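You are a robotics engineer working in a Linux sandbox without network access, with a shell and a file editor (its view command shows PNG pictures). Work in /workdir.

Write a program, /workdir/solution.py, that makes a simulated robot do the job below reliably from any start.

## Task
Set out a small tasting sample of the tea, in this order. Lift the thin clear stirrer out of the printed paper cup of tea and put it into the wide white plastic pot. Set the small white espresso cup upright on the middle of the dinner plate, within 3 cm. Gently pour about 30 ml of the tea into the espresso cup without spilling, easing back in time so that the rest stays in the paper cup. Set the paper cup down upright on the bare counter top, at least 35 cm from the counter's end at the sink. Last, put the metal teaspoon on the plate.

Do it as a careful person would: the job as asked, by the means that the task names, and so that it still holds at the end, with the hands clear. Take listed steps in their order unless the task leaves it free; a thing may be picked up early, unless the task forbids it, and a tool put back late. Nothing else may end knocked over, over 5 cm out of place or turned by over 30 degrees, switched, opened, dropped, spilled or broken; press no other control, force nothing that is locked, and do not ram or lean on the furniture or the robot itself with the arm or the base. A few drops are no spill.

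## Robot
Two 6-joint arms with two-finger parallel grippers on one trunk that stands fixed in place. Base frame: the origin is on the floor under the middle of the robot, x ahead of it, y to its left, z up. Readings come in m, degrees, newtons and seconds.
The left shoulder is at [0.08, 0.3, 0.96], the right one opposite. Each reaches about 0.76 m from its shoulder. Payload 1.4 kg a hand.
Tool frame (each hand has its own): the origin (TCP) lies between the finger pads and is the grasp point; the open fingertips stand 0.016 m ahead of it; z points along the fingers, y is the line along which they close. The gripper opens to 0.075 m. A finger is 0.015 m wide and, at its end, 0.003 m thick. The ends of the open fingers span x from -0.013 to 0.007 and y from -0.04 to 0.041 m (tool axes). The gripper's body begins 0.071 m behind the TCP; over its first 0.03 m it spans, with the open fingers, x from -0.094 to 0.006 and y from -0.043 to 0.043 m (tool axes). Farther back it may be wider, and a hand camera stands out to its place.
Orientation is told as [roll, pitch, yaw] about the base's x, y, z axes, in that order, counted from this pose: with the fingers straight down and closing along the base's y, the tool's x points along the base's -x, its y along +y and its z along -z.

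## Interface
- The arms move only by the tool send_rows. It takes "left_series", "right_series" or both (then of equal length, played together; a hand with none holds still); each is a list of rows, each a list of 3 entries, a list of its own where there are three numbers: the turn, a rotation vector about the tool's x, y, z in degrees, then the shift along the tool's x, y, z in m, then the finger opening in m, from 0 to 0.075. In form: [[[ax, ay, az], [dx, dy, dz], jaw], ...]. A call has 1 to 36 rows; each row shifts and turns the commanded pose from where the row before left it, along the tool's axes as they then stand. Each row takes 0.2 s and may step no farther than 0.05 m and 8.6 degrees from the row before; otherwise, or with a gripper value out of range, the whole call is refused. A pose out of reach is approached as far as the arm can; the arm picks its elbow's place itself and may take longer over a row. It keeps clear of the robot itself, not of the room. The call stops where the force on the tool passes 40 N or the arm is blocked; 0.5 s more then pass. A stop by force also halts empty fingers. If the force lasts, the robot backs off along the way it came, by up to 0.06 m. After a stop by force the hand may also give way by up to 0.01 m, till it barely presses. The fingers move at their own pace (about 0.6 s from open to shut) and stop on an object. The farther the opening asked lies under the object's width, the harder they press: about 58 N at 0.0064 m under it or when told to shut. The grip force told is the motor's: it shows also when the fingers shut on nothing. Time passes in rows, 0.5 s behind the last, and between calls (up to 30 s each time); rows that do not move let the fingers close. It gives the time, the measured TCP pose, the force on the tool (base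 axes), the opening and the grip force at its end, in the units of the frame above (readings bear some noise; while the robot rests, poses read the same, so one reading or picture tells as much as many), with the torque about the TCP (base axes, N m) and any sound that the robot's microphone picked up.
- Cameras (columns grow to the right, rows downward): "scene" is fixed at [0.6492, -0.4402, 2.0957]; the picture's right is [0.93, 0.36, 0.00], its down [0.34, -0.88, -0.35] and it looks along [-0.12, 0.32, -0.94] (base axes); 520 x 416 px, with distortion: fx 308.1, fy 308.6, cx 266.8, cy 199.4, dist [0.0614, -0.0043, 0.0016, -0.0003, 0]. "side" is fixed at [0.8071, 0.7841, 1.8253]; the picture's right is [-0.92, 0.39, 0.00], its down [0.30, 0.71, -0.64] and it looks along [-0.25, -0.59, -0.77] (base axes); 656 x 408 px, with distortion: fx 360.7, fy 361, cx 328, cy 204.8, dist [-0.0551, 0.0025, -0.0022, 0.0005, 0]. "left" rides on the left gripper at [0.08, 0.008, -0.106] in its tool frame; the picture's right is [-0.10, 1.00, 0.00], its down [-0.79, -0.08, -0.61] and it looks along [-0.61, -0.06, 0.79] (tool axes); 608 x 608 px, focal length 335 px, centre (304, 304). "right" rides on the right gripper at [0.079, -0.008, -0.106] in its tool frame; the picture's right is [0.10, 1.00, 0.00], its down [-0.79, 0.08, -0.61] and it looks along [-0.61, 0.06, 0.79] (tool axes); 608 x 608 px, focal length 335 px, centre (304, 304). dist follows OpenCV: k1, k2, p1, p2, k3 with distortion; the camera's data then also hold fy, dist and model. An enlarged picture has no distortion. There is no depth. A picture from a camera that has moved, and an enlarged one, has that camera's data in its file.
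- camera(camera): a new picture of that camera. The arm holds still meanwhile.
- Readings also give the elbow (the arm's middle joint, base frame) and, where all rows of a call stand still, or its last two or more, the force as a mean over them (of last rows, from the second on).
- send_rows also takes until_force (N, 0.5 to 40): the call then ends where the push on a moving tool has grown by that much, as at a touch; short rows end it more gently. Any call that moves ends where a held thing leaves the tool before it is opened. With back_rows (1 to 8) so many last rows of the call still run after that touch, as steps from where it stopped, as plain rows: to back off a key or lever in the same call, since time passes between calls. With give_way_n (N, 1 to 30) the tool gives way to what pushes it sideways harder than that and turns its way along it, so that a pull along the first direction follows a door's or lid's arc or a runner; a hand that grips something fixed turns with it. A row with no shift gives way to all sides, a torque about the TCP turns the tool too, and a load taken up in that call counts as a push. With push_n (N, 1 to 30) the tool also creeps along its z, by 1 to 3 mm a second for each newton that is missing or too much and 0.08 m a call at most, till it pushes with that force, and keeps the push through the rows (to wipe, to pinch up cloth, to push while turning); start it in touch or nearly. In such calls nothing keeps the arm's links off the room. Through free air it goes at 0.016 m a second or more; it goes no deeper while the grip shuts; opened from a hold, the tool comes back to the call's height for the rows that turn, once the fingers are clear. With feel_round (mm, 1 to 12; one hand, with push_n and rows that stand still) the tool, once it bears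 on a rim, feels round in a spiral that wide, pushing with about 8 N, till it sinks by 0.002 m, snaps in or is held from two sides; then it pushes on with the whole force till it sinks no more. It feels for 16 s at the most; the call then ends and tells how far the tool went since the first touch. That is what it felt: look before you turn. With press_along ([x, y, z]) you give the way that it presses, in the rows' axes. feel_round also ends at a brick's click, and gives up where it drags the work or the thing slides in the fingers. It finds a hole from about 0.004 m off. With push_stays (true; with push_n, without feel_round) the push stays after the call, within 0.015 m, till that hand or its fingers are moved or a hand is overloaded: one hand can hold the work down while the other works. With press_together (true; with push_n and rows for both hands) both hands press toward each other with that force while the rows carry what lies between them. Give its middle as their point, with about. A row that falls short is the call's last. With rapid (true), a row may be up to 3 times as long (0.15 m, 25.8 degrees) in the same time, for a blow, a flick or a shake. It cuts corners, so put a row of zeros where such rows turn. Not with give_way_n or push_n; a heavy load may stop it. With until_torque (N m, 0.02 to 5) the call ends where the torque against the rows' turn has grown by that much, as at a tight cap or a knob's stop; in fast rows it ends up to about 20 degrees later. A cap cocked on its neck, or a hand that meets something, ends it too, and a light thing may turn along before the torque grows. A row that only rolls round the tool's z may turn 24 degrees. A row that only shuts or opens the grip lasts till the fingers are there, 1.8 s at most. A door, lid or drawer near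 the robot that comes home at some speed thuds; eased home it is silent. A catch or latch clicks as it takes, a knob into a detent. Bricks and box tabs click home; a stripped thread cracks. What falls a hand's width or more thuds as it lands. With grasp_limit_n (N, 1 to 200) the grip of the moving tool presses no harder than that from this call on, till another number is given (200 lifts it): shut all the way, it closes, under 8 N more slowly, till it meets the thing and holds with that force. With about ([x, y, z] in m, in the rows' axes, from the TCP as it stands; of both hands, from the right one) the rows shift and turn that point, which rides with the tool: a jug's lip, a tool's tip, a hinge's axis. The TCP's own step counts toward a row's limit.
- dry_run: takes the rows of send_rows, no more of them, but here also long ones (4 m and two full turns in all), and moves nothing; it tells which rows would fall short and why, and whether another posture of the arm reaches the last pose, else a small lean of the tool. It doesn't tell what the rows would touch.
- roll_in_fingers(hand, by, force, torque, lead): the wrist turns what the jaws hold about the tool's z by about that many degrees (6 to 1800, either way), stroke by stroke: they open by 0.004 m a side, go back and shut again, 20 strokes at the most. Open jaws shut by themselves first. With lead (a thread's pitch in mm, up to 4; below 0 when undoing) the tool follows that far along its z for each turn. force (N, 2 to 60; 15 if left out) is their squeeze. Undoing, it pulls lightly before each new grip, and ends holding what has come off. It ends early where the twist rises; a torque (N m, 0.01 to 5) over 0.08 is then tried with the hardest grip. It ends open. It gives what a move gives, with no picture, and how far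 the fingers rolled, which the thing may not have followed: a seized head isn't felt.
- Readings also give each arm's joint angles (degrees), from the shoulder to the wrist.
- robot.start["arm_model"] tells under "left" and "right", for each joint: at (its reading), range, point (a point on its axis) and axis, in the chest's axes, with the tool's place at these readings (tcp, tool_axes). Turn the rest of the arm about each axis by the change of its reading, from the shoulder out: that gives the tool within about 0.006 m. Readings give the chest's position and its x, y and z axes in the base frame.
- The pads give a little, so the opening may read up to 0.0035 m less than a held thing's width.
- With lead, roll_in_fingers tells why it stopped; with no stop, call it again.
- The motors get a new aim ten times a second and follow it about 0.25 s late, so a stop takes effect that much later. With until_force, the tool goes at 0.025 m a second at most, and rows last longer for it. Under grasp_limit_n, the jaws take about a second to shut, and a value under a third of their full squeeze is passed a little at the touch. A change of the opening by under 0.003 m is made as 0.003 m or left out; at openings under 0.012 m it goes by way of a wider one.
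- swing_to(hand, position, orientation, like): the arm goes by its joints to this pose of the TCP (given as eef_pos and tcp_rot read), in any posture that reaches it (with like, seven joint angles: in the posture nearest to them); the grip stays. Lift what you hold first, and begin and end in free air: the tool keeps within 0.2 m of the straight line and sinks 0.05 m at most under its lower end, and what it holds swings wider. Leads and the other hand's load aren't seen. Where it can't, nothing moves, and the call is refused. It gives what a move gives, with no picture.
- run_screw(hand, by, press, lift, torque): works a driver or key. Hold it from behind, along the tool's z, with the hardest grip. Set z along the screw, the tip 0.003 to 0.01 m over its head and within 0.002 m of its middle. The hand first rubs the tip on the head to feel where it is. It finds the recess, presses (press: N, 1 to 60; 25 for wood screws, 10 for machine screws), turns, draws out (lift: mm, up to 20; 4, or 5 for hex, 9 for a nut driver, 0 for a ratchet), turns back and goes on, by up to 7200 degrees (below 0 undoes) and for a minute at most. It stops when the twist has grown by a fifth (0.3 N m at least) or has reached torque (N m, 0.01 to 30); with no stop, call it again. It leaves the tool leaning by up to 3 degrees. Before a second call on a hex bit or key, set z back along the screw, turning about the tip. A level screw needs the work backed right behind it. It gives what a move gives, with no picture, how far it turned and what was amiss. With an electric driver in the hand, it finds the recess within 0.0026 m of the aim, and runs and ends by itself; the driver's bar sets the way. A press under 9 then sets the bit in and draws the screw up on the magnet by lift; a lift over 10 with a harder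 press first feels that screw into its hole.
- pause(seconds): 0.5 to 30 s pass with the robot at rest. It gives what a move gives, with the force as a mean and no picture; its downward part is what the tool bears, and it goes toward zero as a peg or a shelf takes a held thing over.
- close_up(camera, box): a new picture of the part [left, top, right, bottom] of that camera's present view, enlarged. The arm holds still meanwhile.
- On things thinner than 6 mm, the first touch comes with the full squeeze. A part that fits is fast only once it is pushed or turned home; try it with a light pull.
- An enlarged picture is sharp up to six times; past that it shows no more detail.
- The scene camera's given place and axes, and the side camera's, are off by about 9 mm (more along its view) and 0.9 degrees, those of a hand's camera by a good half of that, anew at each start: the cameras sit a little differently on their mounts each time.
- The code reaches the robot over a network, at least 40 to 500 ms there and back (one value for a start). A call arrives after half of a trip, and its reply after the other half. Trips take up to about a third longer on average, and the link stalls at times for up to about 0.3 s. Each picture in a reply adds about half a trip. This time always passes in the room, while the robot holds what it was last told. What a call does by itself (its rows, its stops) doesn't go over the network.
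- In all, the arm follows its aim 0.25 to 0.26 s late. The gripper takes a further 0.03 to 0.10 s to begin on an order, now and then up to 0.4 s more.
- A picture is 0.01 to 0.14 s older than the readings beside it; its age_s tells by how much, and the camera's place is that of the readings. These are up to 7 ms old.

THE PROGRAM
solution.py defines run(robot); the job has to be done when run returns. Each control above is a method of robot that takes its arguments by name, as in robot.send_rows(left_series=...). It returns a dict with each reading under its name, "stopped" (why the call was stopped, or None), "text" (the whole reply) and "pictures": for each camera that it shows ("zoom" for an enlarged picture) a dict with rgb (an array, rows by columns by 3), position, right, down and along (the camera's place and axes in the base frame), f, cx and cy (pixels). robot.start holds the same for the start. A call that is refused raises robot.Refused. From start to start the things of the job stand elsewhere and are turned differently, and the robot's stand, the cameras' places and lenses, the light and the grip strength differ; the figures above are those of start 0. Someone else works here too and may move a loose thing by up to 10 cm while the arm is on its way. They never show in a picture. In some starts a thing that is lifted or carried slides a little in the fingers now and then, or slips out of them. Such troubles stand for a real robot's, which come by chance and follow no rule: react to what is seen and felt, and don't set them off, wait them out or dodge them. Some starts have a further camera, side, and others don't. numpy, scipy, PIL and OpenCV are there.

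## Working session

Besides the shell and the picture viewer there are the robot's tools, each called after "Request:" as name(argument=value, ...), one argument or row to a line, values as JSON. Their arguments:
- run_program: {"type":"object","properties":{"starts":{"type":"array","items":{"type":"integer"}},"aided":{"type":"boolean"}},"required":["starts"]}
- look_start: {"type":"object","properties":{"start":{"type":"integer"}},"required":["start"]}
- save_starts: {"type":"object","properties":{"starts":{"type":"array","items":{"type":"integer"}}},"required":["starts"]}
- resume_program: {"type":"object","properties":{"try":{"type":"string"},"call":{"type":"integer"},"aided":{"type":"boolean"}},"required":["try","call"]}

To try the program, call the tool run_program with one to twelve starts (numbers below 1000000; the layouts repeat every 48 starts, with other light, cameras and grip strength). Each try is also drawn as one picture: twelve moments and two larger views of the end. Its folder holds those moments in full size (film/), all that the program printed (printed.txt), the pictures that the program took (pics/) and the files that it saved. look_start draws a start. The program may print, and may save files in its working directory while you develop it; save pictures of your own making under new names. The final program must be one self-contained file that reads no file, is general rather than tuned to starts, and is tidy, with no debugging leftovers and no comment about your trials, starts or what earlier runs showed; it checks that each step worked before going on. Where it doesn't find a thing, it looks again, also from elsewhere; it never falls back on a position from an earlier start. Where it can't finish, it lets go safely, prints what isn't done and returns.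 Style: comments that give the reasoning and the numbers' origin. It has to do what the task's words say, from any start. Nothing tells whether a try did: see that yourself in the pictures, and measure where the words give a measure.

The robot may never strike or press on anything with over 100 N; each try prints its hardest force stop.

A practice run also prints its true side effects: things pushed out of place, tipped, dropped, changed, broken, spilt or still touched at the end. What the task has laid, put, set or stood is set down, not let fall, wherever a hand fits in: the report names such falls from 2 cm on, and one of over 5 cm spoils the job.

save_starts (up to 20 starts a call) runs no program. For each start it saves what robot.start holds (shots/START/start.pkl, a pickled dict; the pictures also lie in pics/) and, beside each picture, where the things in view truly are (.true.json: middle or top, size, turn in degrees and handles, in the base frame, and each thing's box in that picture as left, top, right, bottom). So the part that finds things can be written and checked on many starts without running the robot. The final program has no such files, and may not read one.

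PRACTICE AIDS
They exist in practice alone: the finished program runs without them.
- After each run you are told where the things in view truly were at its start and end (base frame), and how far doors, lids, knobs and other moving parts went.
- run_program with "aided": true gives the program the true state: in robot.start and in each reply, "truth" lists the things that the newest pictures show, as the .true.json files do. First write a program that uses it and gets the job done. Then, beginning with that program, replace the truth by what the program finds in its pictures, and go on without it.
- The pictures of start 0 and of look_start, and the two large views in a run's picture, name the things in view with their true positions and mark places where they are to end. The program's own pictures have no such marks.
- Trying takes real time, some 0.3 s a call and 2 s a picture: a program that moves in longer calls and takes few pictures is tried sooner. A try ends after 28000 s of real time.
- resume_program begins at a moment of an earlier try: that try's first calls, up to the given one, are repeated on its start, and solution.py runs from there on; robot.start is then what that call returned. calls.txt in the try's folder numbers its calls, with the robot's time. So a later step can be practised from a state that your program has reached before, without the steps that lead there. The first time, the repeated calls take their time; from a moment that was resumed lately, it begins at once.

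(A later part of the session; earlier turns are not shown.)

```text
AttributeError: 'Stirrer' object has no attribute 'give'. Did you mean: 'glide'?

Traceback (most recent call last):
  File "solution.py", line 1961, in run
    job.work()
    ~~~~~~~~^^
  File "solution.py", line 1566, in work
    self.attempt(name, action)
    ~~~~~~~~~~~~^^^^^^^^^^^^^^
  File "solution.py", line 1573, in attempt
    action()
    ~~~~~~^^
  File "solution.py", line 1819, in move_stirrer
    self.take(self.stirrer, *plan, rise)
    ~~~~~~~~~^^^^^^^^^^^^^^^^^^^^^^^^^^^
  File "solution.py", line 1711, in take
    arm.slide(shifted(arm.pose, rise * UP), 0.06)
    ~~~~~~~~~^^^^^^^^^^^^^^^^^^^^^^^^^^^^^^^^^^^^
  File "solution.py", line 847, in slide
    self.go(straight(self.pose, goal), speed, spin, keep_lag)
    ~~~~~~~^^^^^^^^^^^^^^^^^^^^^^^^^^^^^^^^^^^^^^^^^^^^^^^^^^
  File "solution.py", line 842, in go
    self.firm_up()
    ~~~~~~~~~~~~^^
  File "solution.py", line 883, in firm_up
    if self.load.give and self.told("gripper_force") < 10.5 and self.jaw > self.load.shut - 0.005:
       ^^^^^^^^^^^^^^
AttributeError: 'Stirrer' object has no attribute 'give'. Did you mean: 'glide'?

During handling of the above exception, another exception occurred:

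Traceback (most recent call last):
  File "solution.py", line 2038, in run
    try: _run(robot)
         ~~~~^^^^^^^
  File "solution.py", line 1966, in run
    job.attempt("let go safely", wind_up)
    ~~~~~~~~~~~^^^^^^^^^^^^^^^^^^^^^^^^^^
  File "solution.py", line 1573, in attempt
    action()
    ~~~~~~^^
  File "solution.py", line 1767, in recover
    arm.slide(shifted(held, 0.03 * UP) @ np.linalg.inv(arm.grip), 0.05)
    ~~~~~~~~~^^^^^^^^^^^^^^^^^^^^^^^^^^^^^^^^^^^^^^^^^^^^^^^^^^^^^^^^^^
  File "solution.py", line 847, in slide
    self.go(straight(self.pose, goal), speed, spin, keep_lag)
    ~~~~~~~^^^^^^^^^^^^^^^^^^^^^^^^^^^^^^^^^^^^^^^^^^^^^^^^^^
  File "solution.py", line 842, in go
    self.firm_up()
    ~~~~~~~~~~~~^^
  File "solution.py", line 883, in firm_up
    if self.load.give and self.told("gripper_force") < 10.5 and self.jaw > self.load.shut - 0.005:
       ^^^^^^^^^^^^^^
AttributeError: 'Stirrer' object has no attribute 'give'. Did you mean: 'glide'?

start 173: the program ran to its end; ended at 44 s after 36 calls; force stops 0; side effects: stirrer is still touched; picture: runs/034_start173/film.png
truly, at the start (base frame, m): drink stirrer middle [0.559, -0.405, 0.907], turned -92.0 degrees; deli pot middle [0.726, -0.537, 0.881], turned 74.0 degrees; espresso cup middle [0.478, -0.244, 0.878], turned 6.0 degrees; dinner plate middle [0.71, -0.154, 0.862], turned 107.0 degrees; paper cup middle [0.55, -0.398, 0.894], turned -90.0 degrees; cooled counter top top [0.71, 0.65, 0.85], turned -90.0 degrees; teaspoon middle [0.397, -0.457, 0.857], turned -159.0 degrees; ham pack middle [0.43, 0.25, 0.855], turned -90.0 degrees; cooled counter defrost button middle [0.322, -0.441, 0.678], slid to -0.0 (shut 0.0, open 0.004); mince portion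 middle [0.66, 0.37, 0.889], turned 56.0 degrees; cooled counter standby button middle [0.322, -0.441, 0.663], slid to -0.0 (shut 0.0, open 0.004); mince portion middle [0.66, 0.47, 0.889], turned 67.0 degrees; prep board middle [0.71, 0.47, 0.859], turned -88.0 degrees; mince portion middle [0.66, 0.57, 0.889], turned -174.0 degrees; mince portion middle [0.76, 0.47, 0.889], turned -101.0 degrees; deep steel pan middle [0.592, -0.818, 0.94], turned -1.0 degrees
truly, at the end (base frame, m): drink stirrer middle [0.567, -0.403, 1.048], turned -126.0 degrees; deli pot middle [0.726, -0.537, 0.881], turned 74.0 degrees; espresso cup middle [0.478, -0.244, 0.878], turned 6.0 degrees; dinner plate middle [0.71, -0.154, 0.862], turned 107.0 degrees; paper cup middle [0.55, -0.398, 0.894], turned -89.0 degrees; cooled counter top top [0.71, 0.65, 0.85], turned -90.0 degrees; teaspoon middle [0.397, -0.457, 0.857], turned -159.0 degrees; tea box middle [0.882, -0.424, 0.883], turned -96.0 degrees; bottle cap middle [0.985, -0.549, 1.063], turned -115.0 degrees; deep steel pan middle [0.592, -0.818, 0.94], turned -1.0 degrees; water bottle middle [0.985, -0.549, 0.958], turned -115.0 degrees
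truly, parts that move: cooled counter defrost button slides from 0 (shut) to 4 (open) mm: -0 at the start, -0 to -0 on the way, -0 at the end; cooled counter standby button slides from 0 (shut) to 4 (open) mm: -0 at the start, -0 to -0 on the way, -0 at the end
 speed, spin, keep_lag)
    ~~~~~~~^^^^^^^^^^^^^^^^^^^^^^^^^^^^^^^^^^^^^^^^^^^^^^^^^^
  File "solution.py", line 842, in go
    self.firm_up()
    ~~~~~~~~~~~~^^
  File "solution.py", line 883, in firm_up
    if self.load.give and self.told("gripper_force") < 10.5 and self.jaw > self.load.shut - 0.005:
       ^^^^^^^^^^^^^^
AttributeError: 'Stirrer' object has no attribute 'give'. Did you mean: 'glide'?

Traceback (most recent call last):
  File "solution.py", line 1961, in run
    job.work()
    ~~~~~~~~^^
  File "solution.py", line 1566, in work
    self.attempt(name, action)
    ~~~~~~~~~~~~^^^^^^^^^^^^^^
  File "solution.py", line 1573, in attempt
    action()
    ~~~~~~^^
  File "solution.py", line 1819, in move_stirrer
    self.take(self.stirrer, *plan, rise)
    ~~~~~~~~~^^^^^^^^^^^^^^^^^^^^^^^^^^^
  File "solution.py", line 1711, in take
    arm.slide(shifted(arm.pose, rise * UP), 0.06)
    ~~~~~~~~~^^^^^^^^^^^^^^^^^^^^^^^^^^^^^^^^^^^^
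  File "solution.py", line 847, in slide
    self.go(straight(self.pose, goal), speed, spin, keep_lag)
    ~~~~~~~^^^^^^^^^^^^^^^^^^^^^^^^^^^^^^^^^^^^^^^^^^^^^^^^^^
  File "solution.py", line 842, in go
    self.firm_up()
    ~~~~~~~~~~~~^^
  File "solution.py", line 883, in firm_up
    if self.load.give and self.told("gripper_force") < 10.5 and self.jaw > self.load.shut - 0.005:
       ^^^^^^^^^^^^^^
AttributeError: 'Stirrer' object has no attribute 'give'. Did you mean: 'glide'?

During handling of the above exception, another exception occurred:

Traceback (most recent call last):
  File "solution.py", line 2038, in run
    try: _run(robot)
         ~~~~^^^^^^^
  File "solution.py", line 1966, in run
    job.attempt("let go safely", wind_up)
    ~~~~~~~~~~~^^^^^^^^^^^^^^^^^^^^^^^^^^
  File "solution.py", line 1573, in attempt
    action()
    ~~~~~~^^
  File "solution.py", line 1767, in recover
    arm.slide(shifted(held, 0.03 * UP) @ np.linalg.inv(arm.grip), 0.05)
    ~~~~~~~~~^^^^^^^^^^^^^^^^^^^^^^^^^^^^^^^^^^^^^^^^^^^^^^^^^^^^^^^^^^
  File "solution.py", line 847, in slide
    self.go(straight(self.pose, goal), speed, spin, keep_lag)
    ~~~~~~~^^^^^^^^^^^^^^^^^^^^^^^^^^^^^^^^^^^^^^^^^^^^^^^^^^
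  File "solution.py", line 842, in go
    self.firm_up()
    ~~~~~~~~~~~~^^
  File "solution.py", line 883, in firm_up
    if self.load.give and self.told("gripper_force") < 10.5 and self.jaw > self.load.shut - 0.005:
       ^^^^^^^^^^^^^^
AttributeError: 'Stirrer' object has no attribute 'give'. Did you mean: 'glide'?

start 179: the program ran to its end; ended at 53 s after 35 calls; force stops 0; side effects: stirrer is still touched; picture: runs/034_start179/film.png
truly, at the start (base frame, m): drink stirrer middle [0.559, -0.505, 0.907], turned -92.0 degrees; deli pot middle [0.686, -0.57, 0.881], turned -172.0 degrees; espresso cup middle [0.424, -0.244, 0.878], turned 40.0 degrees; dinner plate middle [0.683, -0.237, 0.862], turned -27.0 degrees; paper cup middle [0.55, -0.498, 0.894], turned -90.0 degrees; cooled counter top top [0.71, 0.55, 0.85], turned -90.0 degrees; teaspoon middle [0.425, -0.503, 0.857], turned -61.0 degrees; ham pack middle [0.43, 0.15, 0.855], turned -90.0 degrees; cooled counter defrost button middle [0.322, -0.541, 0.678], slid to -0.0 (shut 0.0, open 0.004); cooled counter standby button middle [0.322, -0.541, 0.663], slid to -0.0 (shut 0.0, open 0.004); mince portion middle [0.66, 0.27, 0.889], turned 56.0 degrees; mince portion middle [0.66, 0.37, 0.889], turned 67.0 degrees; mince portion middle [0.66, 0.47, 0.889], turned -174.0 degrees; prep board middle [0.71, 0.37, 0.859], turned -88.0 degrees; mince portion middle [0.76, 0.37, 0.889], turned -101.0 degrees; mince portion middle [0.76, 0.47, 0.889], turned 175.0 degrees
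truly, at the end (base frame, m): drink stirrer middle [0.562, -0.506, 1.046], turned -129.0 degrees; deli pot middle [0.686, -0.57, 0.881], turned -172.0 degrees; espresso cup middle [0.424, -0.244, 0.878], turned 40.0 degrees; dinner plate middle [0.683, -0.237, 0.862], turned -27.0 degrees; paper cup middle [0.544, -0.497, 0.894], turned -93.0 degrees; cooled counter top top [0.71, 0.55, 0.85], turned -90.0 degrees; teaspoon middle [0.425, -0.503, 0.857], turned -61.0 degrees; tea box middle [0.882, -0.524, 0.883], turned -96.0 degrees; bottle cap middle [0.985, -0.649, 1.063], turned -115.0 degrees; deep steel pan middle [0.592, -0.918, 0.94], turned -1.0 degrees; water bottle middle [0.985, -0.649, 0.958], turned -115.0 degrees
truly, parts that move: cooled counter defrost button slides from 0 (shut) to 4 (open) mm: -0 at the start, -0 to -0 on the way, -0 at the end; cooled counter standby button slides from 0 (shut) to 4 (open) mm: -0 at the start, -0 to -0 on the way, -0 at the end
 speed, spin, keep_lag)
    ~~~~~~~^^^^^^^^^^^^^^^^^^^^^^^^^^^^^^^^^^^^^^^^^^^^^^^^^^
  File "solution.py", line 842, in go
    self.firm_up()
    ~~~~~~~~~~~~^^
  File "solution.py", line 883, in firm_up
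    if self.load.give and self.told("gripper_force") < 10.5 and self.jaw > self.load.shut - 0.005:
       ^^^^^^^^^^^^^^
AttributeError: 'Stirrer' object has no attribute 'give'. Did you mean: 'glide'?

Traceback (most recent call last):
  File "solution.py", line 1961, in run
    job.work()
    ~~~~~~~~^^
  File "solution.py", line 1566, in work
    self.attempt(name, action)
    ~~~~~~~~~~~~^^^^^^^^^^^^^^
  File "solution.py", line 1573, in attempt
    action()
    ~~~~~~^^
  File "solution.py", line 1819, in move_stirrer
    self.take(self.stirrer, *plan, rise)
    ~~~~~~~~~^^^^^^^^^^^^^^^^^^^^^^^^^^^
  File "solution.py", line 1711, in take
    arm.slide(shifted(arm.pose, rise * UP), 0.06)
    ~~~~~~~~~^^^^^^^^^^^^^^^^^^^^^^^^^^^^^^^^^^^^
  File "solution.py", line 847, in slide
    self.go(straight(self.pose, goal), speed, spin, keep_lag)
    ~~~~~~~^^^^^^^^^^^^^^^^^^^^^^^^^^^^^^^^^^^^^^^^^^^^^^^^^^
  File "solution.py", line 842, in go
    self.firm_up()
    ~~~~~~~~~~~~^^
  File "solution.py", line 883, in firm_up
    if self.load.give and self.told("gripper_force") < 10.5 and self.jaw > self.load.shut - 0.005:
       ^^^^^^^^^^^^^^
AttributeError: 'Stirrer' object has no attribute 'give'. Did you mean: 'glide'?

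During handling of the above exception, another exception occurred:

Traceback (most recent call last):
  File "solution.py", line 2038, in run
    try: _run(robot)
         ~~~~^^^^^^^
  File "solution.py", line 1966, in run
    job.attempt("let go safely", wind_up)
    ~~~~~~~~~~~^^^^^^^^^^^^^^^^^^^^^^^^^^
  File "solution.py", line 1573, in attempt
    action()
    ~~~~~~^^
  File "solution.py", line 1767, in recover
    arm.slide(shifted(held, 0.03 * UP) @ np.linalg.inv(arm.grip), 0.05)
    ~~~~~~~~~^^^^^^^^^^^^^^^^^^^^^^^^^^^^^^^^^^^^^^^^^^^^^^^^^^^^^^^^^^
  File "solution.py", line 847, in slide
    self.go(straight(self.pose, goal), speed, spin, keep_lag)
    ~~~~~~~^^^^^^^^^^^^^^^^^^^^^^^^^^^^^^^^^^^^^^^^^^^^^^^^^^
  File "solution.py", line 842, in go
    self.firm_up()
    ~~~~~~~~~~~~^^
  File "solution.py", line 883, in firm_up
    if self.load.give and self.told("gripper_force") < 10.5 and self.jaw > self.load.shut - 0.005:
       ^^^^^^^^^^^^^^
AttributeError: 'Stirrer' object has no attribute 'give'. Did you mean: 'glide'?

start 184: the program ran to its end; ended at 42 s after 34 calls; force stops 0; side effects: stirrer is still touched; picture: runs/034_start184/film.png
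truly, at the start (base frame, m): drink stirrer middle [0.559, -0.505, 0.907], turned -92.0 degrees; deli pot middle [0.69, -0.527, 0.881], turned 32.0 degrees; espresso cup middle [0.408, -0.218, 0.878], turned 137.0 degrees; dinner plate middle [0.67, -0.274, 0.862], turned -104.0 degrees; paper cup middle [0.55, -0.498, 0.894], turned -90.0 degrees; cooled counter top top [0.71, 0.55, 0.85], turned -90.0 degrees; teaspoon middle [0.502, -0.6, 0.857], turned 31.0 degrees; ham pack middle [0.43, 0.15, 0.855], turned -90.0 degrees; cooled counter defrost button middle [0.322, -0.541, 0.678], slid to -0.0 (shut 0.0, open 0.004); mince portion middle [0.66, 0.27, 0.889], turned 56.0 degrees; cooled counter standby button middle [0.322, -0.541, 0.663], slid to -0.0 (shut 0.0, open 0.004); mince portion middle [0.66, 0.37, 0.889], turned 67.0 degrees; mince portion middle [0.66, 0.47, 0.889], turned -174.0 degrees; prep board middle [0.71, 0.37, 0.859], turned -88.0 degrees; mince portion middle [0.76, 0.37, 0.889], turned -101.0 degrees; mince portion middle [0.76, 0.47, 0.889], turned 175.0 degrees
truly, at the end (base frame, m): drink stirrer middle [0.562, -0.508, 1.052], turned -36.0 degrees; deli pot middle [0.69, -0.527, 0.881], turned 32.0 degrees; espresso cup middle [0.408, -0.218, 0.878], turned 137.0 degrees; dinner plate middle [0.67, -0.274, 0.862], turned -104.0 degrees; paper cup middle [0.55, -0.498, 0.894], turned -90.0 degrees; cooled counter top top [0.71, 0.55, 0.85], turned -90.0 degrees; teaspoon middle [0.502, -0.6, 0.857], turned 31.0 degrees; tea box middle [0.882, -0.524, 0.883], turned -96.0 degrees; bottle cap middle [0.985, -0.649, 1.063], turned -115.0 degrees; deep steel pan middle [0.592, -0.918, 0.94], turned -1.0 degrees
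truly, parts that move: cooled counter defrost button slides from 0 (shut) to 4 (open) mm: -0 at the start, -0 to -0 on the way, -0 at the end; cooled counter standby button slides from 0 (shut) to 4 (open) mm: -0 at the start, -0 to -0 on the way, -0 at the end
 speed, spin, keep_lag)
    ~~~~~~~^^^^^^^^^^^^^^^^^^^^^^^^^^^^^^^^^^^^^^^^^^^^^^^^^^
  File "solution.py", line 842, in go
    self.firm_up()
    ~~~~~~~~~~~~^^
  File "solution.py", line 883, in firm_up
    if self.load.give and self.told("gripper_force") < 10.5 and self.jaw > self.load.shut - 0.005:
       ^^^^^^^^^^^^^^
AttributeError: 'Stirrer' object has no attribute 'give'. Did you mean: 'glide'?

Traceback (most recent call last):
  File "solution.py", line 1961, in run
    job.work()
    ~~~~~~~~^^
  File "solution.py", line 1566, in work
    self.attempt(name, action)
    ~~~~~~~~~~~~^^^^^^^^^^^^^^
  File "solution.py", line 1573, in attempt
    action()
    ~~~~~~^^
  File "solution.py", line 1819, in move_stirrer
    self.take(self.stirrer, *plan, rise)
    ~~~~~~~~~^^^^^^^^^^^^^^^^^^^^^^^^^^^
  File "solution.py", line 1711, in take
    arm.slide(shifted(arm.pose, rise * UP), 0.06)
    ~~~~~~~~~^^^^^^^^^^^^^^^^^^^^^^^^^^^^^^^^^^^^
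  File "solution.py", line 847, in slide
    self.go(straight(self.pose, goal), speed, spin, keep_lag)
    ~~~~~~~^^^^^^^^^^^^^^^^^^^^^^^^^^^^^^^^^^^^^^^^^^^^^^^^^^
  File "solution.py", line 842, in go
    self.firm_up()
    ~~~~~~~~~~~~^^
  File "solution.py", line 883, in firm_up
    if self.load.give and self.told("gripper_force") < 10.5 and self.jaw > self.load.shut - 0.005:
       ^^^^^^^^^^^^^^
AttributeError: 'Stirrer' object has no attribute 'give'. Did you mean: 'glide'?

During handling of the above exception, another exception occurred:

Traceback (most recent call last):
  File "solution.py", line 2038, in run
    try: _run(robot)
         ~~~~^^^^^^^
  File "solution.py", line 1966, in run
    job.attempt("let go safely", wind_up)
    ~~~~~~~~~~~^^^^^^^^^^^^^^^^^^^^^^^^^^
  File "solution.py", line 1573, in attempt
    action()
    ~~~~~~^^
  File "solution.py", line 1767, in recover
    arm.slide(shifted(held, 0.03 * UP) @ np.linalg.inv(arm.grip), 0.05)
    ~~~~~~~~~^^^^^^^^^^^^^^^^^^^^^^^^^^^^^^^^^^^^^^^^^^^^^^^^^^^^^^^^^^
  File "solution.py", line 847, in slide
    self.go(straight(self.pose, goal), speed, spin, keep_lag)
    ~~~~~~~^^^^^^^^^^^^^^^^^^^^^^^^^^^^^^^^^^^^^^^^^^^^^^^^^^
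  File "solution.py", line 842, in go
    self.firm_up()
    ~~~~~~~~~~~~^^
  File "solution.py", line 883, in firm_up
    if self.load.give and self.told("gripper_force") < 10.5 and self.jaw > self.load.shut - 0.005:
       ^^^^^^^^^^^^^^
AttributeError: 'Stirrer' object has no attribute 'give'. Did you mean: 'glide'?

start 186: the program ran to its end; ended at 43 s after 36 calls; force stops 0; side effects: stirrer is still touched; picture: runs/034_start186/film.png
truly, at the start (base frame, m): drink stirrer middle [0.559, -0.505, 0.907], turned -92.0 degrees; deli pot middle [0.713, -0.569, 0.881], turned -172.0 degrees; espresso cup middle [0.364, -0.272, 0.878], turned -55.0 degrees; dinner plate middle [0.702, -0.225, 0.862], turned 95.0 degrees; paper cup middle [0.55, -0.498, 0.894], turned -90.0 degrees; cooled counter top top [0.71, 0.55, 0.85], turned -90.0 degrees; teaspoon middle [0.567, -0.612, 0.857], turned 35.0 degrees; ham pack middle [0.43, 0.15, 0.855], turned -90.0 degrees; cooled counter defrost button middle [0.322, -0.541, 0.678], slid to -0.0 (shut 0.0, open 0.004); cooled counter standby button middle [0.322, -0.541, 0.663], slid to -0.0 (shut 0.0, open 0.004); mince portion middle [0.66, 0.27, 0.889], turned 56.0 degrees; mince portion middle [0.66, 0.37, 0.889], turned 67.0 degrees; mince portion middle [0.66, 0.47, 0.889], turned -174.0 degrees; prep board middle [0.71, 0.37, 0.859], turned -88.0 degrees; mince portion middle [0.76, 0.37, 0.889], turned -101.0 degrees; mince portion middle [0.76, 0.47, 0.889], turned 175.0 degrees
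truly, at the end (base frame, m): drink stirrer middle [0.559, -0.507, 1.051], turned -38.0 degrees; deli pot middle [0.713, -0.569, 0.881], turned -172.0 degrees; espresso cup middle [0.364, -0.272, 0.878], turned -55.0 degrees; dinner plate middle [0.702, -0.225, 0.862], turned 95.0 degrees; paper cup middle [0.55, -0.498, 0.894], turned -90.0 degrees; cooled counter top top [0.71, 0.55, 0.85], turned -90.0 degrees; teaspoon middle [0.567, -0.612, 0.857], turned 35.0 degrees; tea box middle [0.882, -0.524, 0.883], turned -96.0 degrees; bottle cap middle [0.985, -0.649, 1.063], turned -115.0 degrees; deep steel pan middle [0.592, -0.918, 0.94], turned -1.0 degrees
truly, parts that move: cooled counter defrost button slides from 0 (shut) to 4 (open) mm: -0 at the start, -0 to -0 on the way, -0 at the end; cooled counter standby button slides from 0 (shut) to 4 (open) mm: -0 at the start, -0 to -0 on the way, -0 at the end
 speed, spin, keep_lag)
    ~~~~~~~^^^^^^^^^^^^^^^^^^^^^^^^^^^^^^^^^^^^^^^^^^^^^^^^^^
  File "solution.py", line 842, in go
    self.firm_up()
    ~~~~~~~~~~~~^^
  File "solution.py", line 883, in firm_up
    if self.load.give and self.told("gripper_force") < 10.5 and self.jaw > self.load.shut - 0.005:
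       ^^^^^^^^^^^^^^
AttributeError: 'Stirrer' object has no attribute 'give'. Did you mean: 'glide'?

Traceback (most recent call last):
  File "solution.py", line 1961, in run
    job.work()
    ~~~~~~~~^^
  File "solution.py", line 1566, in work
    self.attempt(name, action)
    ~~~~~~~~~~~~^^^^^^^^^^^^^^
  File "solution.py", line 1573, in attempt
    action()
    ~~~~~~^^
  File "solution.py", line 1819, in move_stirrer
    self.take(self.stirrer, *plan, rise)
    ~~~~~~~~~^^^^^^^^^^^^^^^^^^^^^^^^^^^
  File "solution.py", line 1711, in take
    arm.slide(shifted(arm.pose, rise * UP), 0.06)
    ~~~~~~~~~^^^^^^^^^^^^^^^^^^^^^^^^^^^^^^^^^^^^
  File "solution.py", line 847, in slide
    self.go(straight(self.pose, goal), speed, spin, keep_lag)
    ~~~~~~~^^^^^^^^^^^^^^^^^^^^^^^^^^^^^^^^^^^^^^^^^^^^^^^^^^
  File "solution.py", line 842, in go
    self.firm_up()
    ~~~~~~~~~~~~^^
  File "solution.py", line 883, in firm_up
    if self.load.give and self.told("gripper_force") < 10.5 and self.jaw > self.load.shut - 0.005:
       ^^^^^^^^^^^^^^
AttributeError: 'Stirrer' object has no attribute 'give'. Did you mean: 'glide'?

During handling of the above exception, another exception occurred:

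Traceback (most recent call last):
  File "solution.py", line 2038, in run
    try: _run(robot)
         ~~~~^^^^^^^
  File "solution.py", line 1966, in run
    job.attempt("let go safely", wind_up)
    ~~~~~~~~~~~^^^^^^^^^^^^^^^^^^^^^^^^^^
  File "solution.py", line 1573, in attempt
    action()
    ~~~~~~^^
  File "solution.py", line 1767, in recover
    arm.slide(shifted(held, 0.03 * UP) @ np.linalg.inv(arm.grip), 0.05)
    ~~~~~~~~~^^^^^^^^^^^^^^^^^^^^^^^^^^^^^^^^^^^^^^^^^^^^^^^^^^^^^^^^^^
  File "solution.py", line 847, in slide
    self.go(straight(self.pose, goal), speed, spin, keep_lag)
    ~~~~~~~^^^^^^^^^^^^^^^^^^^^^^^^^^^^^^^^^^^^^^^^^^^^^^^^^^
  File "solution.py", line 842, in go
    self.firm_up()
    ~~~~~~~~~~~~^^
  File "solution.py", line 883, in firm_up
    if self.load.give and self.told("gripper_force") < 10.5 and self.jaw > self.load.shut - 0.005:
       ^^^^^^^^^^^^^^
AttributeError: 'Stirrer' object has no attribute 'give'. Did you mean: 'glide'?

start 187: the program ran to its end; ended at 49 s after 35 calls; force stops 0; side effects: stirrer is still touched; picture: runs/034_start187/film.png
truly, at the start (base frame, m): drink stirrer middle [0.559, -0.405, 0.907], turned -92.0 degrees; deli pot middle [0.685, -0.509, 0.881], turned 123.0 degrees; espresso cup middle [0.336, -0.163, 0.878], turned 95.0 degrees; dinner plate middle [0.678, -0.148, 0.862], turned -29.0 degrees; paper cup middle [0.55, -0.398, 0.894], turned -90.0 degrees; cooled counter top top [0.71, 0.65, 0.85], turned -90.0 degrees; teaspoon middle [0.496, -0.533, 0.857], turned -121.0 degrees; ham pack middle [0.43, 0.25, 0.855], turned -90.0 degrees; mince portion middle [0.66, 0.37, 0.889], turned 56.0 degrees; cooled counter defrost button middle [0.322, -0.441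, 0.678], slid to -0.0 (shut 0.0, open 0.004); cooled counter standby button middle [0.322, -0.441, 0.663], slid to -0.0 (shut 0.0, open 0.004); mince portion middle [0.66, 0.47, 0.889], turned 67.0 degrees; prep board middle [0.71, 0.47, 0.859], turned -88.0 degrees; mince portion middle [0.66, 0.57, 0.889], turned -174.0 degrees; mince portion middle [0.76, 0.47, 0.889], turned -101.0 degrees; deep steel pan middle [0.592, -0.818, 0.94], turned -1.0 degrees
truly, at the end (base frame, m): drink stirrer middle [0.563, -0.402, 1.046], turned -128.0 degrees; deli pot middle [0.685, -0.509, 0.881], turned 123.0 degrees; espresso cup middle [0.336, -0.163, 0.878], turned 95.0 degrees; dinner plate middle [0.678, -0.148, 0.862], turned -29.0 degrees; paper cup middle [0.547, -0.399, 0.894], turned -92.0 degrees; cooled counter top top [0.71, 0.65, 0.85], turned -90.0 degrees; teaspoon middle [0.496, -0.533, 0.857], turned -121.0 degrees; tea box middle [0.882, -0.424, 0.883], turned -96.0 degrees; bottle cap middle [0.985, -0.549, 1.063], turned -115.0 degrees; deep steel pan middle [0.592, -0.818, 0.94], turned -1.0 degrees; water bottle middle [0.985, -0.549, 0.958], turned -115.0 degrees
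truly, parts that move: cooled counter defrost button slides from 0 (shut) to 4 (open) mm: -0 at the start, -0 to -0 on the way, -0 at the end; cooled counter standby button slides from 0 (shut) to 4 (open) mm: -0 at the start, -0 to -0 on the way, -0 at the end; burger press ram slides from 0 (shut) to 97 (open) mm: -0 at the start, -0 to -0 on the way, -0 at the end
 speed, spin, keep_lag)
    ~~~~~~~^^^^^^^^^^^^^^^^^^^^^^^^^^^^^^^^^^^^^^^^^^^^^^^^^^
  File "solution.py", line 842, in go
    self.firm_up()
    ~~~~~~~~~~~~^^
  File "solution.py", line 883, in firm_up
    if self.load.give and self.told("gripper_force") < 10.5 and self.jaw > self.load.shut - 0.005:
       ^^^^^^^^^^^^^^
AttributeError: 'Stirrer' object has no attribute 'give'. Did you mean: 'glide'?

Traceback (most recent call last):
  File "solution.py", line 1961, in run
    job.work()
    ~~~~~~~~^^
  File "solution.py", line 1566, in work
    self.attempt(name, action)
    ~~~~~~~~~~~~^^^^^^^^^^^^^^
  File "solution.py", line 1573, in attempt
    action()
    ~~~~~~^^
  File "solution.py", line 1819, in move_stirrer
    self.take(self.stirrer, *plan, rise)
    ~~~~~~~~~^^^^^^^^^^^^^^^^^^^^^^^^^^^
  File "solution.py", line 1711, in take
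    arm.slide(shifted(arm.pose, rise * UP), 0.06)
    ~~~~~~~~~^^^^^^^^^^^^^^^^^^^^^^^^^^^^^^^^^^^^
  File "solution.py", line 847, in slide
    self.go(straight(self.pose, goal), speed, spin, keep_lag)
    ~~~~~~~^^^^^^^^^^^^^^^^^^^^^^^^^^^^^^^^^^^^^^^^^^^^^^^^^^
  File "solution.py", line 842, in go
    self.firm_up()
    ~~~~~~~~~~~~^^
  File "solution.py", line 883, in firm_up
    if self.load.give and self.told("gripper_force") < 10.5 and self.jaw > self.load.shut - 0.005:
       ^^^^^^^^^^^^^^
AttributeError: 'Stirrer' object has no attribute 'give'. Did you mean: 'glide'?

During handling of the above exception, another exception occurred:

Traceback (most recent call last):
  File "solution.py", line 2038, in run
    try: _run(robot)
         ~~~~^^^^^^^
  File "solution.py", line 1966, in run
    job.attempt("let go safely", wind_up)
    ~~~~~~~~~~~^^^^^^^^^^^^^^^^^^^^^^^^^^
  File "solution.py", line 1573, in attempt
    action()
    ~~~~~~^^
  File "solution.py", line 1767, in recover
    arm.slide(shifted(held, 0.03 * UP) @ np.linalg.inv(arm.grip), 0.05)
    ~~~~~~~~~^^^^^^^^^^^^^^^^^^^^^^^^^^^^^^^^^^^^^^^^^^^^^^^^^^^^^^^^^^
  File "solution.py", line 847, in slide
    self.go(straight(self.pose, goal), speed, spin, keep_lag)
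    ~~~~~~~^^^^^^^^^^^^^^^^^^^^^^^^^^^^^^^^^^^^^^^^^^^^^^^^^^
  File "solution.py", line 842, in go
    self.firm_up()
    ~~~~~~~~~~~~^^
  File "solution.py", line 883, in firm_up
    if self.load.give and self.told("gripper_force") < 10.5 and self.jaw > self.load.shut - 0.005:
       ^^^^^^^^^^^^^^
AttributeError: 'Stirrer' object has no attribute 'give'. Did you mean: 'glide'?

start 148: the program ran to its end; ended at 67 s after 37 calls; force stops 0; side effects: stirrer is still touched; picture: runs/034_start148/film.png
truly, at the start (base frame, m): drink stirrer middle [0.659, -0.105, 0.907], turned -92.0 degrees; deli pot middle [0.785, -0.22, 0.881], turned 73.0 degrees; espresso cup middle [0.469, 0.066, 0.878], turned 108.0 degrees; dinner plate middle [0.769, 0.191, 0.862], turned 104.0 degrees; paper cup middle [0.65, -0.098, 0.894], turned -90.0 degrees; teaspoon middle [0.441, -0.24, 0.857], turned 59.0 degrees; cooled counter defrost button middle [0.422, -0.141, 0.678], slid to -0.0 (shut 0.0, open 0.004); cooled counter standby button middle [0.422, -0.141, 0.663], slid to -0.0 (shut 0.0, open 0.004); ham pack middle [0.53, 0.55, 0.855], turned -90.0 degrees; deep steel pan middle [0.692, -0.518, 0.94], turned -1.0 degrees
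truly, at the end (base frame, m): drink stirrer middle [0.661, -0.097, 1.053], turned -116.0 degrees; deli pot middle [0.785, -0.22, 0.881], turned 73.0 degrees; espresso cup middle [0.469, 0.066, 0.878], turned 108.0 degrees; dinner plate middle [0.769, 0.191, 0.862], turned 104.0 degrees; paper cup middle [0.65, -0.098, 0.894], turned -90.0 degrees; teaspoon middle [0.441, -0.24, 0.857], turned 59.0 degrees; tea box middle [0.982, -0.124, 0.883], turned -96.0 degrees; bottle cap middle [1.085, -0.249, 1.063], turned -115.0 degrees
truly, parts that move: cooled counter defrost button slides from 0 (shut) to 4 (open) mm: -0 at the start, -0 to -0 on the way, -0 at the end; cooled counter standby button slides from 0 (shut) to 4 (open) mm: -0 at the start, -0 to -0 on the way, -0 at the end
 speed, spin, keep_lag)
    ~~~~~~~^^^^^^^^^^^^^^^^^^^^^^^^^^^^^^^^^^^^^^^^^^^^^^^^^^
  File "solution.py", line 842, in go
    self.firm_up()
    ~~~~~~~~~~~~^^
  File "solution.py", line 883, in firm_up
    if self.load.give and self.told("gripper_force") < 10.5 and self.jaw > self.load.shut - 0.005:
       ^^^^^^^^^^^^^^
AttributeError: 'Stirrer' object has no attribute 'give'. Did you mean: 'glide'?

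Traceback (most recent call last):
  File "solution.py", line 1961, in run
    job.work()
    ~~~~~~~~^^
  File "solution.py", line 1566, in work
    self.attempt(name, action)
    ~~~~~~~~~~~~^^^^^^^^^^^^^^
  File "solution.py", line 1573, in attempt
    action()
    ~~~~~~^^
  File "solution.py", line 1819, in move_stirrer
    self.take(self.stirrer, *plan, rise)
    ~~~~~~~~~^^^^^^^^^^^^^^^^^^^^^^^^^^^
  File "solution.py", line 1711, in take
    arm.slide(shifted(arm.pose, rise * UP), 0.06)
    ~~~~~~~~~^^^^^^^^^^^^^^^^^^^^^^^^^^^^^^^^^^^^
  File "solution.py", line 847, in slide
    self.go(straight(self.pose, goal), speed, spin, keep_lag)
    ~~~~~~~^^^^^^^^^^^^^^^^^^^^^^^^^^^^^^^^^^^^^^^^^^^^^^^^^^
  File "solution.py", line 842, in go
    self.firm_up()
    ~~~~~~~~~~~~^^
  File "solution.py", line 883, in firm_up
    if self.load.give and self.told("gripper_force") < 10.5 and self.jaw > self.load.shut - 0.005:
       ^^^^^^^^^^^^^^
AttributeError: 'Stirrer' object has no attribute 'give'. Did you mean: 'glide'?

During handling of the above exception, another exception occurred:

Traceback (most recent call last):
  File "solution.py", line 2038, in run
    try: _run(robot)
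         ~~~~^^^^^^^
  File "solution.py", line 1966, in run
    job.attempt("let go safely", wind_up)
    ~~~~~~~~~~~^^^^^^^^^^^^^^^^^^^^^^^^^^
  File "solution.py", line 1573, in attempt
    action()
    ~~~~~~^^
  File "solution.py", line 1767, in recover
    arm.slide(shifted(held, 0.03 * UP) @ np.linalg.inv(arm.grip), 0.05)
    ~~~~~~~~~^^^^^^^^^^^^^^^^^^^^^^^^^^^^^^^^^^^^^^^^^^^^^^^^^^^^^^^^^^
  File "solution.py", line 847, in slide
    self.go(straight(self.pose, goal), speed, spin, keep_lag)
    ~~~~~~~^^^^^^^^^^^^^^^^^^^^^^^^^^^^^^^^^^^^^^^^^^^^^^^^^^
  File "solution.py", line 842, in go
    self.firm_up()
    ~~~~~~~~~~~~^^
  File "solution.py", line 883, in firm_up
    if self.load.give and self.told("gripper_force") < 10.5 and self.jaw > self.load.shut - 0.005:
       ^^^^^^^^^^^^^^
AttributeError: 'Stirrer' object has no attribute 'give'. Did you mean: 'glide'?

start 167: the program ran to its end; ended at 50 s after 35 calls; force stops 0; side effects: stirrer is still touched; picture: runs/034_start167/film.png
truly, at the start (base frame, m): deli pot middle [0.667, -0.469, 0.881], turned -126.0 degrees; espresso cup middle [0.395, -0.194, 0.878], turned -69.0 degrees; dinner plate middle [0.739, -0.148, 0.862], turned -75.0 degrees; paper cup middle [0.55, -0.398, 0.894], turned -90.0 degrees; cooled counter top top [0.71, 0.65, 0.85], turned -90.0 degrees; teaspoon middle [0.379, -0.563, 0.857], turned -8.0 degrees; ham pack middle [0.43, 0.25, 0.855], turned -90.0 degrees; cooled counter defrost button middle [0.322, -0.441, 0.678], slid to -0.0 (shut 0.0, open 0.004); mince portion middle [0.66, 0.37, 0.889], turned 56.0 degrees; cooled counter standby button middle [0.322, -0.441, 0.663], slid to -0.0 (shut 0.0, open 0.004); mince portion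 middle [0.66, 0.47, 0.889], turned 67.0 degrees; prep board middle [0.71, 0.47, 0.859], turned -88.0 degrees; mince portion middle [0.66, 0.57, 0.889], turned -174.0 degrees; mince portion middle [0.76, 0.47, 0.889], turned -101.0 degrees; deep steel pan middle [0.592, -0.818, 0.94], turned -1.0 degrees
truly, at the end (base frame, m): drink stirrer middle [0.566, -0.4, 1.051], turned -125.0 degrees; deli pot middle [0.667, -0.469, 0.881], turned -126.0 degrees; espresso cup middle [0.395, -0.194, 0.878], turned -69.0 degrees; dinner plate middle [0.739, -0.148, 0.862], turned -75.0 degrees; paper cup middle [0.55, -0.398, 0.894], turned -90.0 degrees; cooled counter top top [0.71, 0.65, 0.85], turned -90.0 degrees; teaspoon middle [0.379, -0.563, 0.857], turned -8.0 degrees; tea box middle [0.882, -0.424, 0.883], turned -96.0 degrees; bottle cap middle [0.985, -0.549, 1.063], turned -115.0 degrees; deep steel pan middle [0.592, -0.818, 0.94], turned -1.0 degrees; water bottle middle [0.985, -0.549, 0.958], turned -115.0 degrees
truly, parts that move: cooled counter defrost button slides from 0 (shut) to 4 (open) mm: -0 at the start, -0 to -0 on the way, -0 at the end; cooled counter standby button slides from 0 (shut) to 4 (open) mm: -0 at the start, -0 to -0 on the way, -0 at the end
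 speed, spin, keep_lag)
    ~~~~~~~^^^^^^^^^^^^^^^^^^^^^^^^^^^^^^^^^^^^^^^^^^^^^^^^^^
  File "solution.py", line 842, in go
    self.firm_up()
    ~~~~~~~~~~~~^^
  File "solution.py", line 883, in firm_up
    if self.load.give and self.told("gripper_force") < 10.5 and self.jaw > self.load.shut - 0.005:
       ^^^^^^^^^^^^^^
AttributeError: 'Stirrer' object has no attribute 'give'. Did you mean: 'glide'?

Traceback (most recent call last):
  File "solution.py", line 1961, in run
    job.work()
    ~~~~~~~~^^
  File "solution.py", line 1566, in work
    self.attempt(name, action)
    ~~~~~~~~~~~~^^^^^^^^^^^^^^
  File "solution.py", line 1573, in attempt
    action()
    ~~~~~~^^
  File "solution.py", line 1819, in move_stirrer
    self.take(self.stirrer, *plan, rise)
    ~~~~~~~~~^^^^^^^^^^^^^^^^^^^^^^^^^^^
  File "solution.py", line 1711, in take
    arm.slide(shifted(arm.pose, rise * UP), 0.06)
    ~~~~~~~~~^^^^^^^^^^^^^^^^^^^^^^^^^^^^^^^^^^^^
  File "solution.py", line 847, in slide
    self.go(straight(self.pose, goal), speed, spin, keep_lag)
    ~~~~~~~^^^^^^^^^^^^^^^^^^^^^^^^^^^^^^^^^^^^^^^^^^^^^^^^^^
  File "solution.py", line 842, in go
    self.firm_up()
    ~~~~~~~~~~~~^^
  File "solution.py", line 883, in firm_up
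    if self.load.give and self.told("gripper_force") < 10.5 and self.jaw > self.load.shut - 0.005:
       ^^^^^^^^^^^^^^
AttributeError: 'Stirrer' object has no attribute 'give'. Did you mean: 'glide'?

During handling of the above exception, another exception occurred:

Traceback (most recent call last):
  File "solution.py", line 2038, in run
    try: _run(robot)
         ~~~~^^^^^^^
  File "solution.py", line 1966, in run
    job.attempt("let go safely", wind_up)
    ~~~~~~~~~~~^^^^^^^^^^^^^^^^^^^^^^^^^^
  File "solution.py", line 1573, in attempt
    action()
    ~~~~~~^^
  File "solution.py", line 1767, in recover
    arm.slide(shifted(held, 0.03 * UP) @ np.linalg.inv(arm.grip), 0.05)
    ~~~~~~~~~^^^^^^^^^^^^^^^^^^^^^^^^^^^^^^^^^^^^^^^^^^^^^^^^^^^^^^^^^^
  File "solution.py", line 847, in slide
    self.go(straight(self.pose, goal), speed, spin, keep_lag)
    ~~~~~~~^^^^^^^^^^^^^^^^^^^^^^^^^^^^^^^^^^^^^^^^^^^^^^^^^^
  File "solution.py", line 842, in go
    self.firm_up()
    ~~~~~~~~~~~~^^
  File "solution.py", line 883, in firm_up
    if self.load.give and self.told("gripper_force") < 10.5 and self.jaw > self.load.shut - 0.005:
       ^^^^^^^^^^^^^^
AttributeError: 'Stirrer' object has no attribute 'give'. Did you mean: 'glide'?

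start 144: the program ran to its end; ended at 47 s after 36 calls; force stops 0; side effects: stirrer is still touched; picture: runs/034_start144/film.png
truly, at the start (base frame, m): drink stirrer middle [0.559, -0.505, 0.907], turned -92.0 degrees; deli pot middle [0.686, -0.525, 0.881], turned 169.0 degrees; espresso cup middle [0.432, -0.27, 0.878], turned 137.0 degrees; dinner plate middle [0.72, -0.246, 0.862], turned -102.0 degrees; paper cup middle [0.55, -0.498, 0.894], turned -90.0 degrees; cooled counter top top [0.71, 0.55, 0.85], turned -90.0 degrees; teaspoon middle [0.363, -0.652, 0.857], turned -30.0 degrees; ham pack middle [0.43, 0.15, 0.855], turned -90.0 degrees; cooled counter defrost button middle [0.322, -0.541, 0.678], slid to -0.0 (shut 0.0, open 0.004); cooled counter standby button middle [0.322, -0.541, 0.663], slid to -0.0 (shut 0.0, open 0.004); mince portion middle [0.66, 0.27, 0.889], turned 56.0 degrees; mince portion middle [0.66, 0.37, 0.889], turned 67.0 degrees; mince portion middle [0.66, 0.47, 0.889], turned -174.0 degrees; prep board middle [0.71, 0.37, 0.859], turned -88.0 degrees; mince portion middle [0.76, 0.37, 0.889], turned -101.0 degrees; mince portion middle [0.76, 0.47, 0.889], turned 175.0 degrees
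truly, at the end (base frame, m): drink stirrer middle [0.561, -0.509, 1.048], turned -38.0 degrees; deli pot middle [0.686, -0.525, 0.881], turned 169.0 degrees; espresso cup middle [0.432, -0.27, 0.878], turned 137.0 degrees; dinner plate middle [0.72, -0.246, 0.862], turned -102.0 degrees; paper cup middle [0.551, -0.497, 0.894], turned -92.0 degrees; cooled counter top top [0.71, 0.55, 0.85], turned -90.0 degrees; teaspoon middle [0.363, -0.652, 0.857], turned -30.0 degrees; tea box middle [0.882, -0.524, 0.883], turned -96.0 degrees; bottle cap middle [0.985, -0.649, 1.063], turned -115.0 degrees; deep steel pan middle [0.592, -0.918, 0.94], turned -1.0 degrees
truly, parts that move: cooled counter defrost button slides from 0 (shut) to 4 (open) mm: -0 at the start, -0 to -0 on the way, -0 at the end; cooled counter standby button slides from 0 (shut) to 4 (open) mm: -0 at the start, -0 to -0 on the way, -0 at the end
 speed, spin, keep_lag)
    ~~~~~~~^^^^^^^^^^^^^^^^^^^^^^^^^^^^^^^^^^^^^^^^^^^^^^^^^^
  File "solution.py", line 842, in go
    self.firm_up()
    ~~~~~~~~~~~~^^
  File "solution.py", line 883, in firm_up
    if self.load.give and self.told("gripper_force") < 10.5 and self.jaw > self.load.shut - 0.005:
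       ^^^^^^^^^^^^^^
AttributeError: 'Stirrer' object has no attribute 'give'. Did you mean: 'glide'?

Traceback (most recent call last):
  File "solution.py", line 1961, in run
    job.work()
    ~~~~~~~~^^
  File "solution.py", line 1566, in work
    self.attempt(name, action)
    ~~~~~~~~~~~~^^^^^^^^^^^^^^
  File "solution.py", line 1573, in attempt
    action()
    ~~~~~~^^
  File "solution.py", line 1819, in move_stirrer
    self.take(self.stirrer, *plan, rise)
    ~~~~~~~~~^^^^^^^^^^^^^^^^^^^^^^^^^^^
  File "solution.py", line 1711, in take
    arm.slide(shifted(arm.pose, rise * UP), 0.06)
    ~~~~~~~~~^^^^^^^^^^^^^^^^^^^^^^^^^^^^^^^^^^^^
  File "solution.py", line 847, in slide
    self.go(straight(self.pose, goal), speed, spin, keep_lag)
    ~~~~~~~^^^^^^^^^^^^^^^^^^^^^^^^^^^^^^^^^^^^^^^^^^^^^^^^^^
  File "solution.py", line 842, in go
    self.firm_up()
    ~~~~~~~~~~~~^^
  File "solution.py", line 883, in firm_up
    if self.load.give and self.told("gripper_force") < 10.5 and self.jaw > self.load.shut - 0.005:
       ^^^^^^^^^^^^^^
AttributeError: 'Stirrer' object has no attribute 'give'. Did you mean: 'glide'?

During handling of the above exception, another exception occurred:

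Traceback (most recent call last):
  File "solution.py", line 2038, in run
    try: _run(robot)
         ~~~~^^^^^^^
  File "solution.py", line 1966, in run
    job.attempt("let go safely", wind_up)
    ~~~~~~~~~~~^^^^^^^^^^^^^^^^^^^^^^^^^^
  File "solution.py", line 1573, in attempt
    action()
    ~~~~~~^^
  File "solution.py", line 1767, in recover
    arm.slide(shifted(held, 0.03 * UP) @ np.linalg.inv(arm.grip), 0.05)
    ~~~~~~~~~^^^^^^^^^^^^^^^^^^^^^^^^^^^^^^^^^^^^^^^^^^^^^^^^^^^^^^^^^^
  File "solution.py", line 847, in slide
    self.go(straight(self.pose, goal), speed, spin, keep_lag)
    ~~~~~~~^^^^^^^^^^^^^^^^^^^^^^^^^^^^^^^^^^^^^^^^^^^^^^^^^^
  File "solution.py", line 842, in go
    self.firm_up()
    ~~~~~~~~~~~~^^
  File "solution.py", line 883, in firm_up
    if self.load.give and self.told("gripper_force") < 10.5 and self.jaw > self.load.shut - 0.005:
       ^^^^^^^^^^^^^^
AttributeError: 'Stirrer' object has no attribute 'give'. Did you mean: 'glide'?

start 163: the program ran to its end; ended at 57 s after 36 calls; force stops 0; side effects: stirrer is still touched; picture: runs/034_start163/film.png
truly, at the start (base frame, m): drink stirrer middle [0.609, -0.055, 0.907], turned -92.0 degrees; deli pot middle [0.792, -0.178, 0.881], turned 83.0 degrees; espresso cup middle [0.482, 0.146, 0.878], turned -148.0 degrees; dinner plate middle [0.739, 0.239, 0.862], turned -32.0 degrees; paper cup middle [0.6, -0.048, 0.894], turned -90.0 degrees; teaspoon middle [0.484, -0.131, 0.857], turned -131.0 degrees; cooled counter defrost button middle [0.372, -0.091, 0.678], slid to -0.0 (shut 0.0, open 0.004); ham pack middle [0.48, 0.6, 0.855], turned -90.0 degrees; cooled counter standby button middle [0.372, -0.091, 0.663], slid to -0.0 (shut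 0.0, open 0.004); deep steel pan middle [0.642, -0.468, 0.94], turned -1.0 degrees
truly, at the end (base frame, m): drink stirrer middle [0.614, -0.049, 1.052], turned -107.0 degrees; deli pot middle [0.792, -0.178, 0.881], turned 83.0 degrees; espresso cup middle [0.482, 0.146, 0.878], turned -148.0 degrees; dinner plate middle [0.739, 0.239, 0.862], turned -32.0 degrees; paper cup middle [0.599, -0.049, 0.894], turned -89.0 degrees; teaspoon middle [0.484, -0.131, 0.857], turned -131.0 degrees; tea box middle [0.932, -0.074, 0.883], turned -96.0 degrees; bottle cap middle [1.035, -0.199, 1.063], turned -115.0 degrees; deep steel pan middle [0.642, -0.468, 0.94], turned -1.0 degrees; water bottle middle [1.035, -0.199, 0.958], turned -115.0 degrees
truly, parts that move: cooled counter defrost button slides from 0 (shut) to 4 (open) mm: -0 at the start, -0 to -0 on the way, -0 at the end; cooled counter standby button slides from 0 (shut) to 4 (open) mm: -0 at the start, -0 to -0 on the way, -0 at the end
 speed, spin, keep_lag)
    ~~~~~~~^^^^^^^^^^^^^^^^^^^^^^^^^^^^^^^^^^^^^^^^^^^^^^^^^^
  File "solution.py", line 842, in go
    self.firm_up()
    ~~~~~~~~~~~~^^
  File "solution.py", line 883, in firm_up
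    if self.load.give and self.told("gripper_force") < 10.5 and self.jaw > self.load.shut - 0.005:
       ^^^^^^^^^^^^^^
AttributeError: 'Stirrer' object has no attribute 'give'. Did you mean: 'glide'?

Traceback (most recent call last):
  File "solution.py", line 1961, in run
    job.work()
    ~~~~~~~~^^
  File "solution.py", line 1566, in work
    self.attempt(name, action)
    ~~~~~~~~~~~~^^^^^^^^^^^^^^
  File "solution.py", line 1573, in attempt
    action()
    ~~~~~~^^
  File "solution.py", line 1819, in move_stirrer
    self.take(self.stirrer, *plan, rise)
    ~~~~~~~~~^^^^^^^^^^^^^^^^^^^^^^^^^^^
  File "solution.py", line 1711, in take
    arm.slide(shifted(arm.pose, rise * UP), 0.06)
    ~~~~~~~~~^^^^^^^^^^^^^^^^^^^^^^^^^^^^^^^^^^^^
  File "solution.py", line 847, in slide
    self.go(straight(self.pose, goal), speed, spin, keep_lag)
    ~~~~~~~^^^^^^^^^^^^^^^^^^^^^^^^^^^^^^^^^^^^^^^^^^^^^^^^^^
  File "solution.py", line 842, in go
    self.firm_up()
    ~~~~~~~~~~~~^^
  File "solution.py", line 883, in firm_up
    if self.load.give and self.told("gripper_force") < 10.5 and self.jaw > self.load.shut - 0.005:
       ^^^^^^^^^^^^^^
AttributeError: 'Stirrer' object has no attribute 'give'. Did you mean: 'glide'?

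During handling of the above exception, another exception occurred:

Traceback (most recent call last):
  File "solution.py", line 2038, in run
    try: _run(robot)
         ~~~~^^^^^^^
  File "solution.py", line 1966, in run
    job.attempt("let go safely", wind_up)
    ~~~~~~~~~~~^^^^^^^^^^^^^^^^^^^^^^^^^^
  File "solution.py", line 1573, in attempt
    action()
    ~~~~~~^^
  File "solution.py", line 1767, in recover
    arm.slide(shifted(held, 0.03 * UP) @ np.linalg.inv(arm.grip), 0.05)
    ~~~~~~~~~^^^^^^^^^^^^^^^^^^^^^^^^^^^^^^^^^^^^^^^^^^^^^^^^^^^^^^^^^^
  File "solution.py", line 847, in slide
    self.go(straight(self.pose, goal), speed, spin, keep_lag)
    ~~~~~~~^^^^^^^^^^^^^^^^^^^^^^^^^^^^^^^^^^^^^^^^^^^^^^^^^^
  File "solution.py", line 842, in go
    self.firm_up()
    ~~~~~~~~~~~~^^
  File "solution.py", line 883, in firm_up
    if self.load.give and self.told("gripper_force") < 10.5 and self.jaw > self.load.shut - 0.005:
       ^^^^^^^^^^^^^^
AttributeError: 'Stirrer' object has no attribute 'give'. Did you mean: 'glide'?
```

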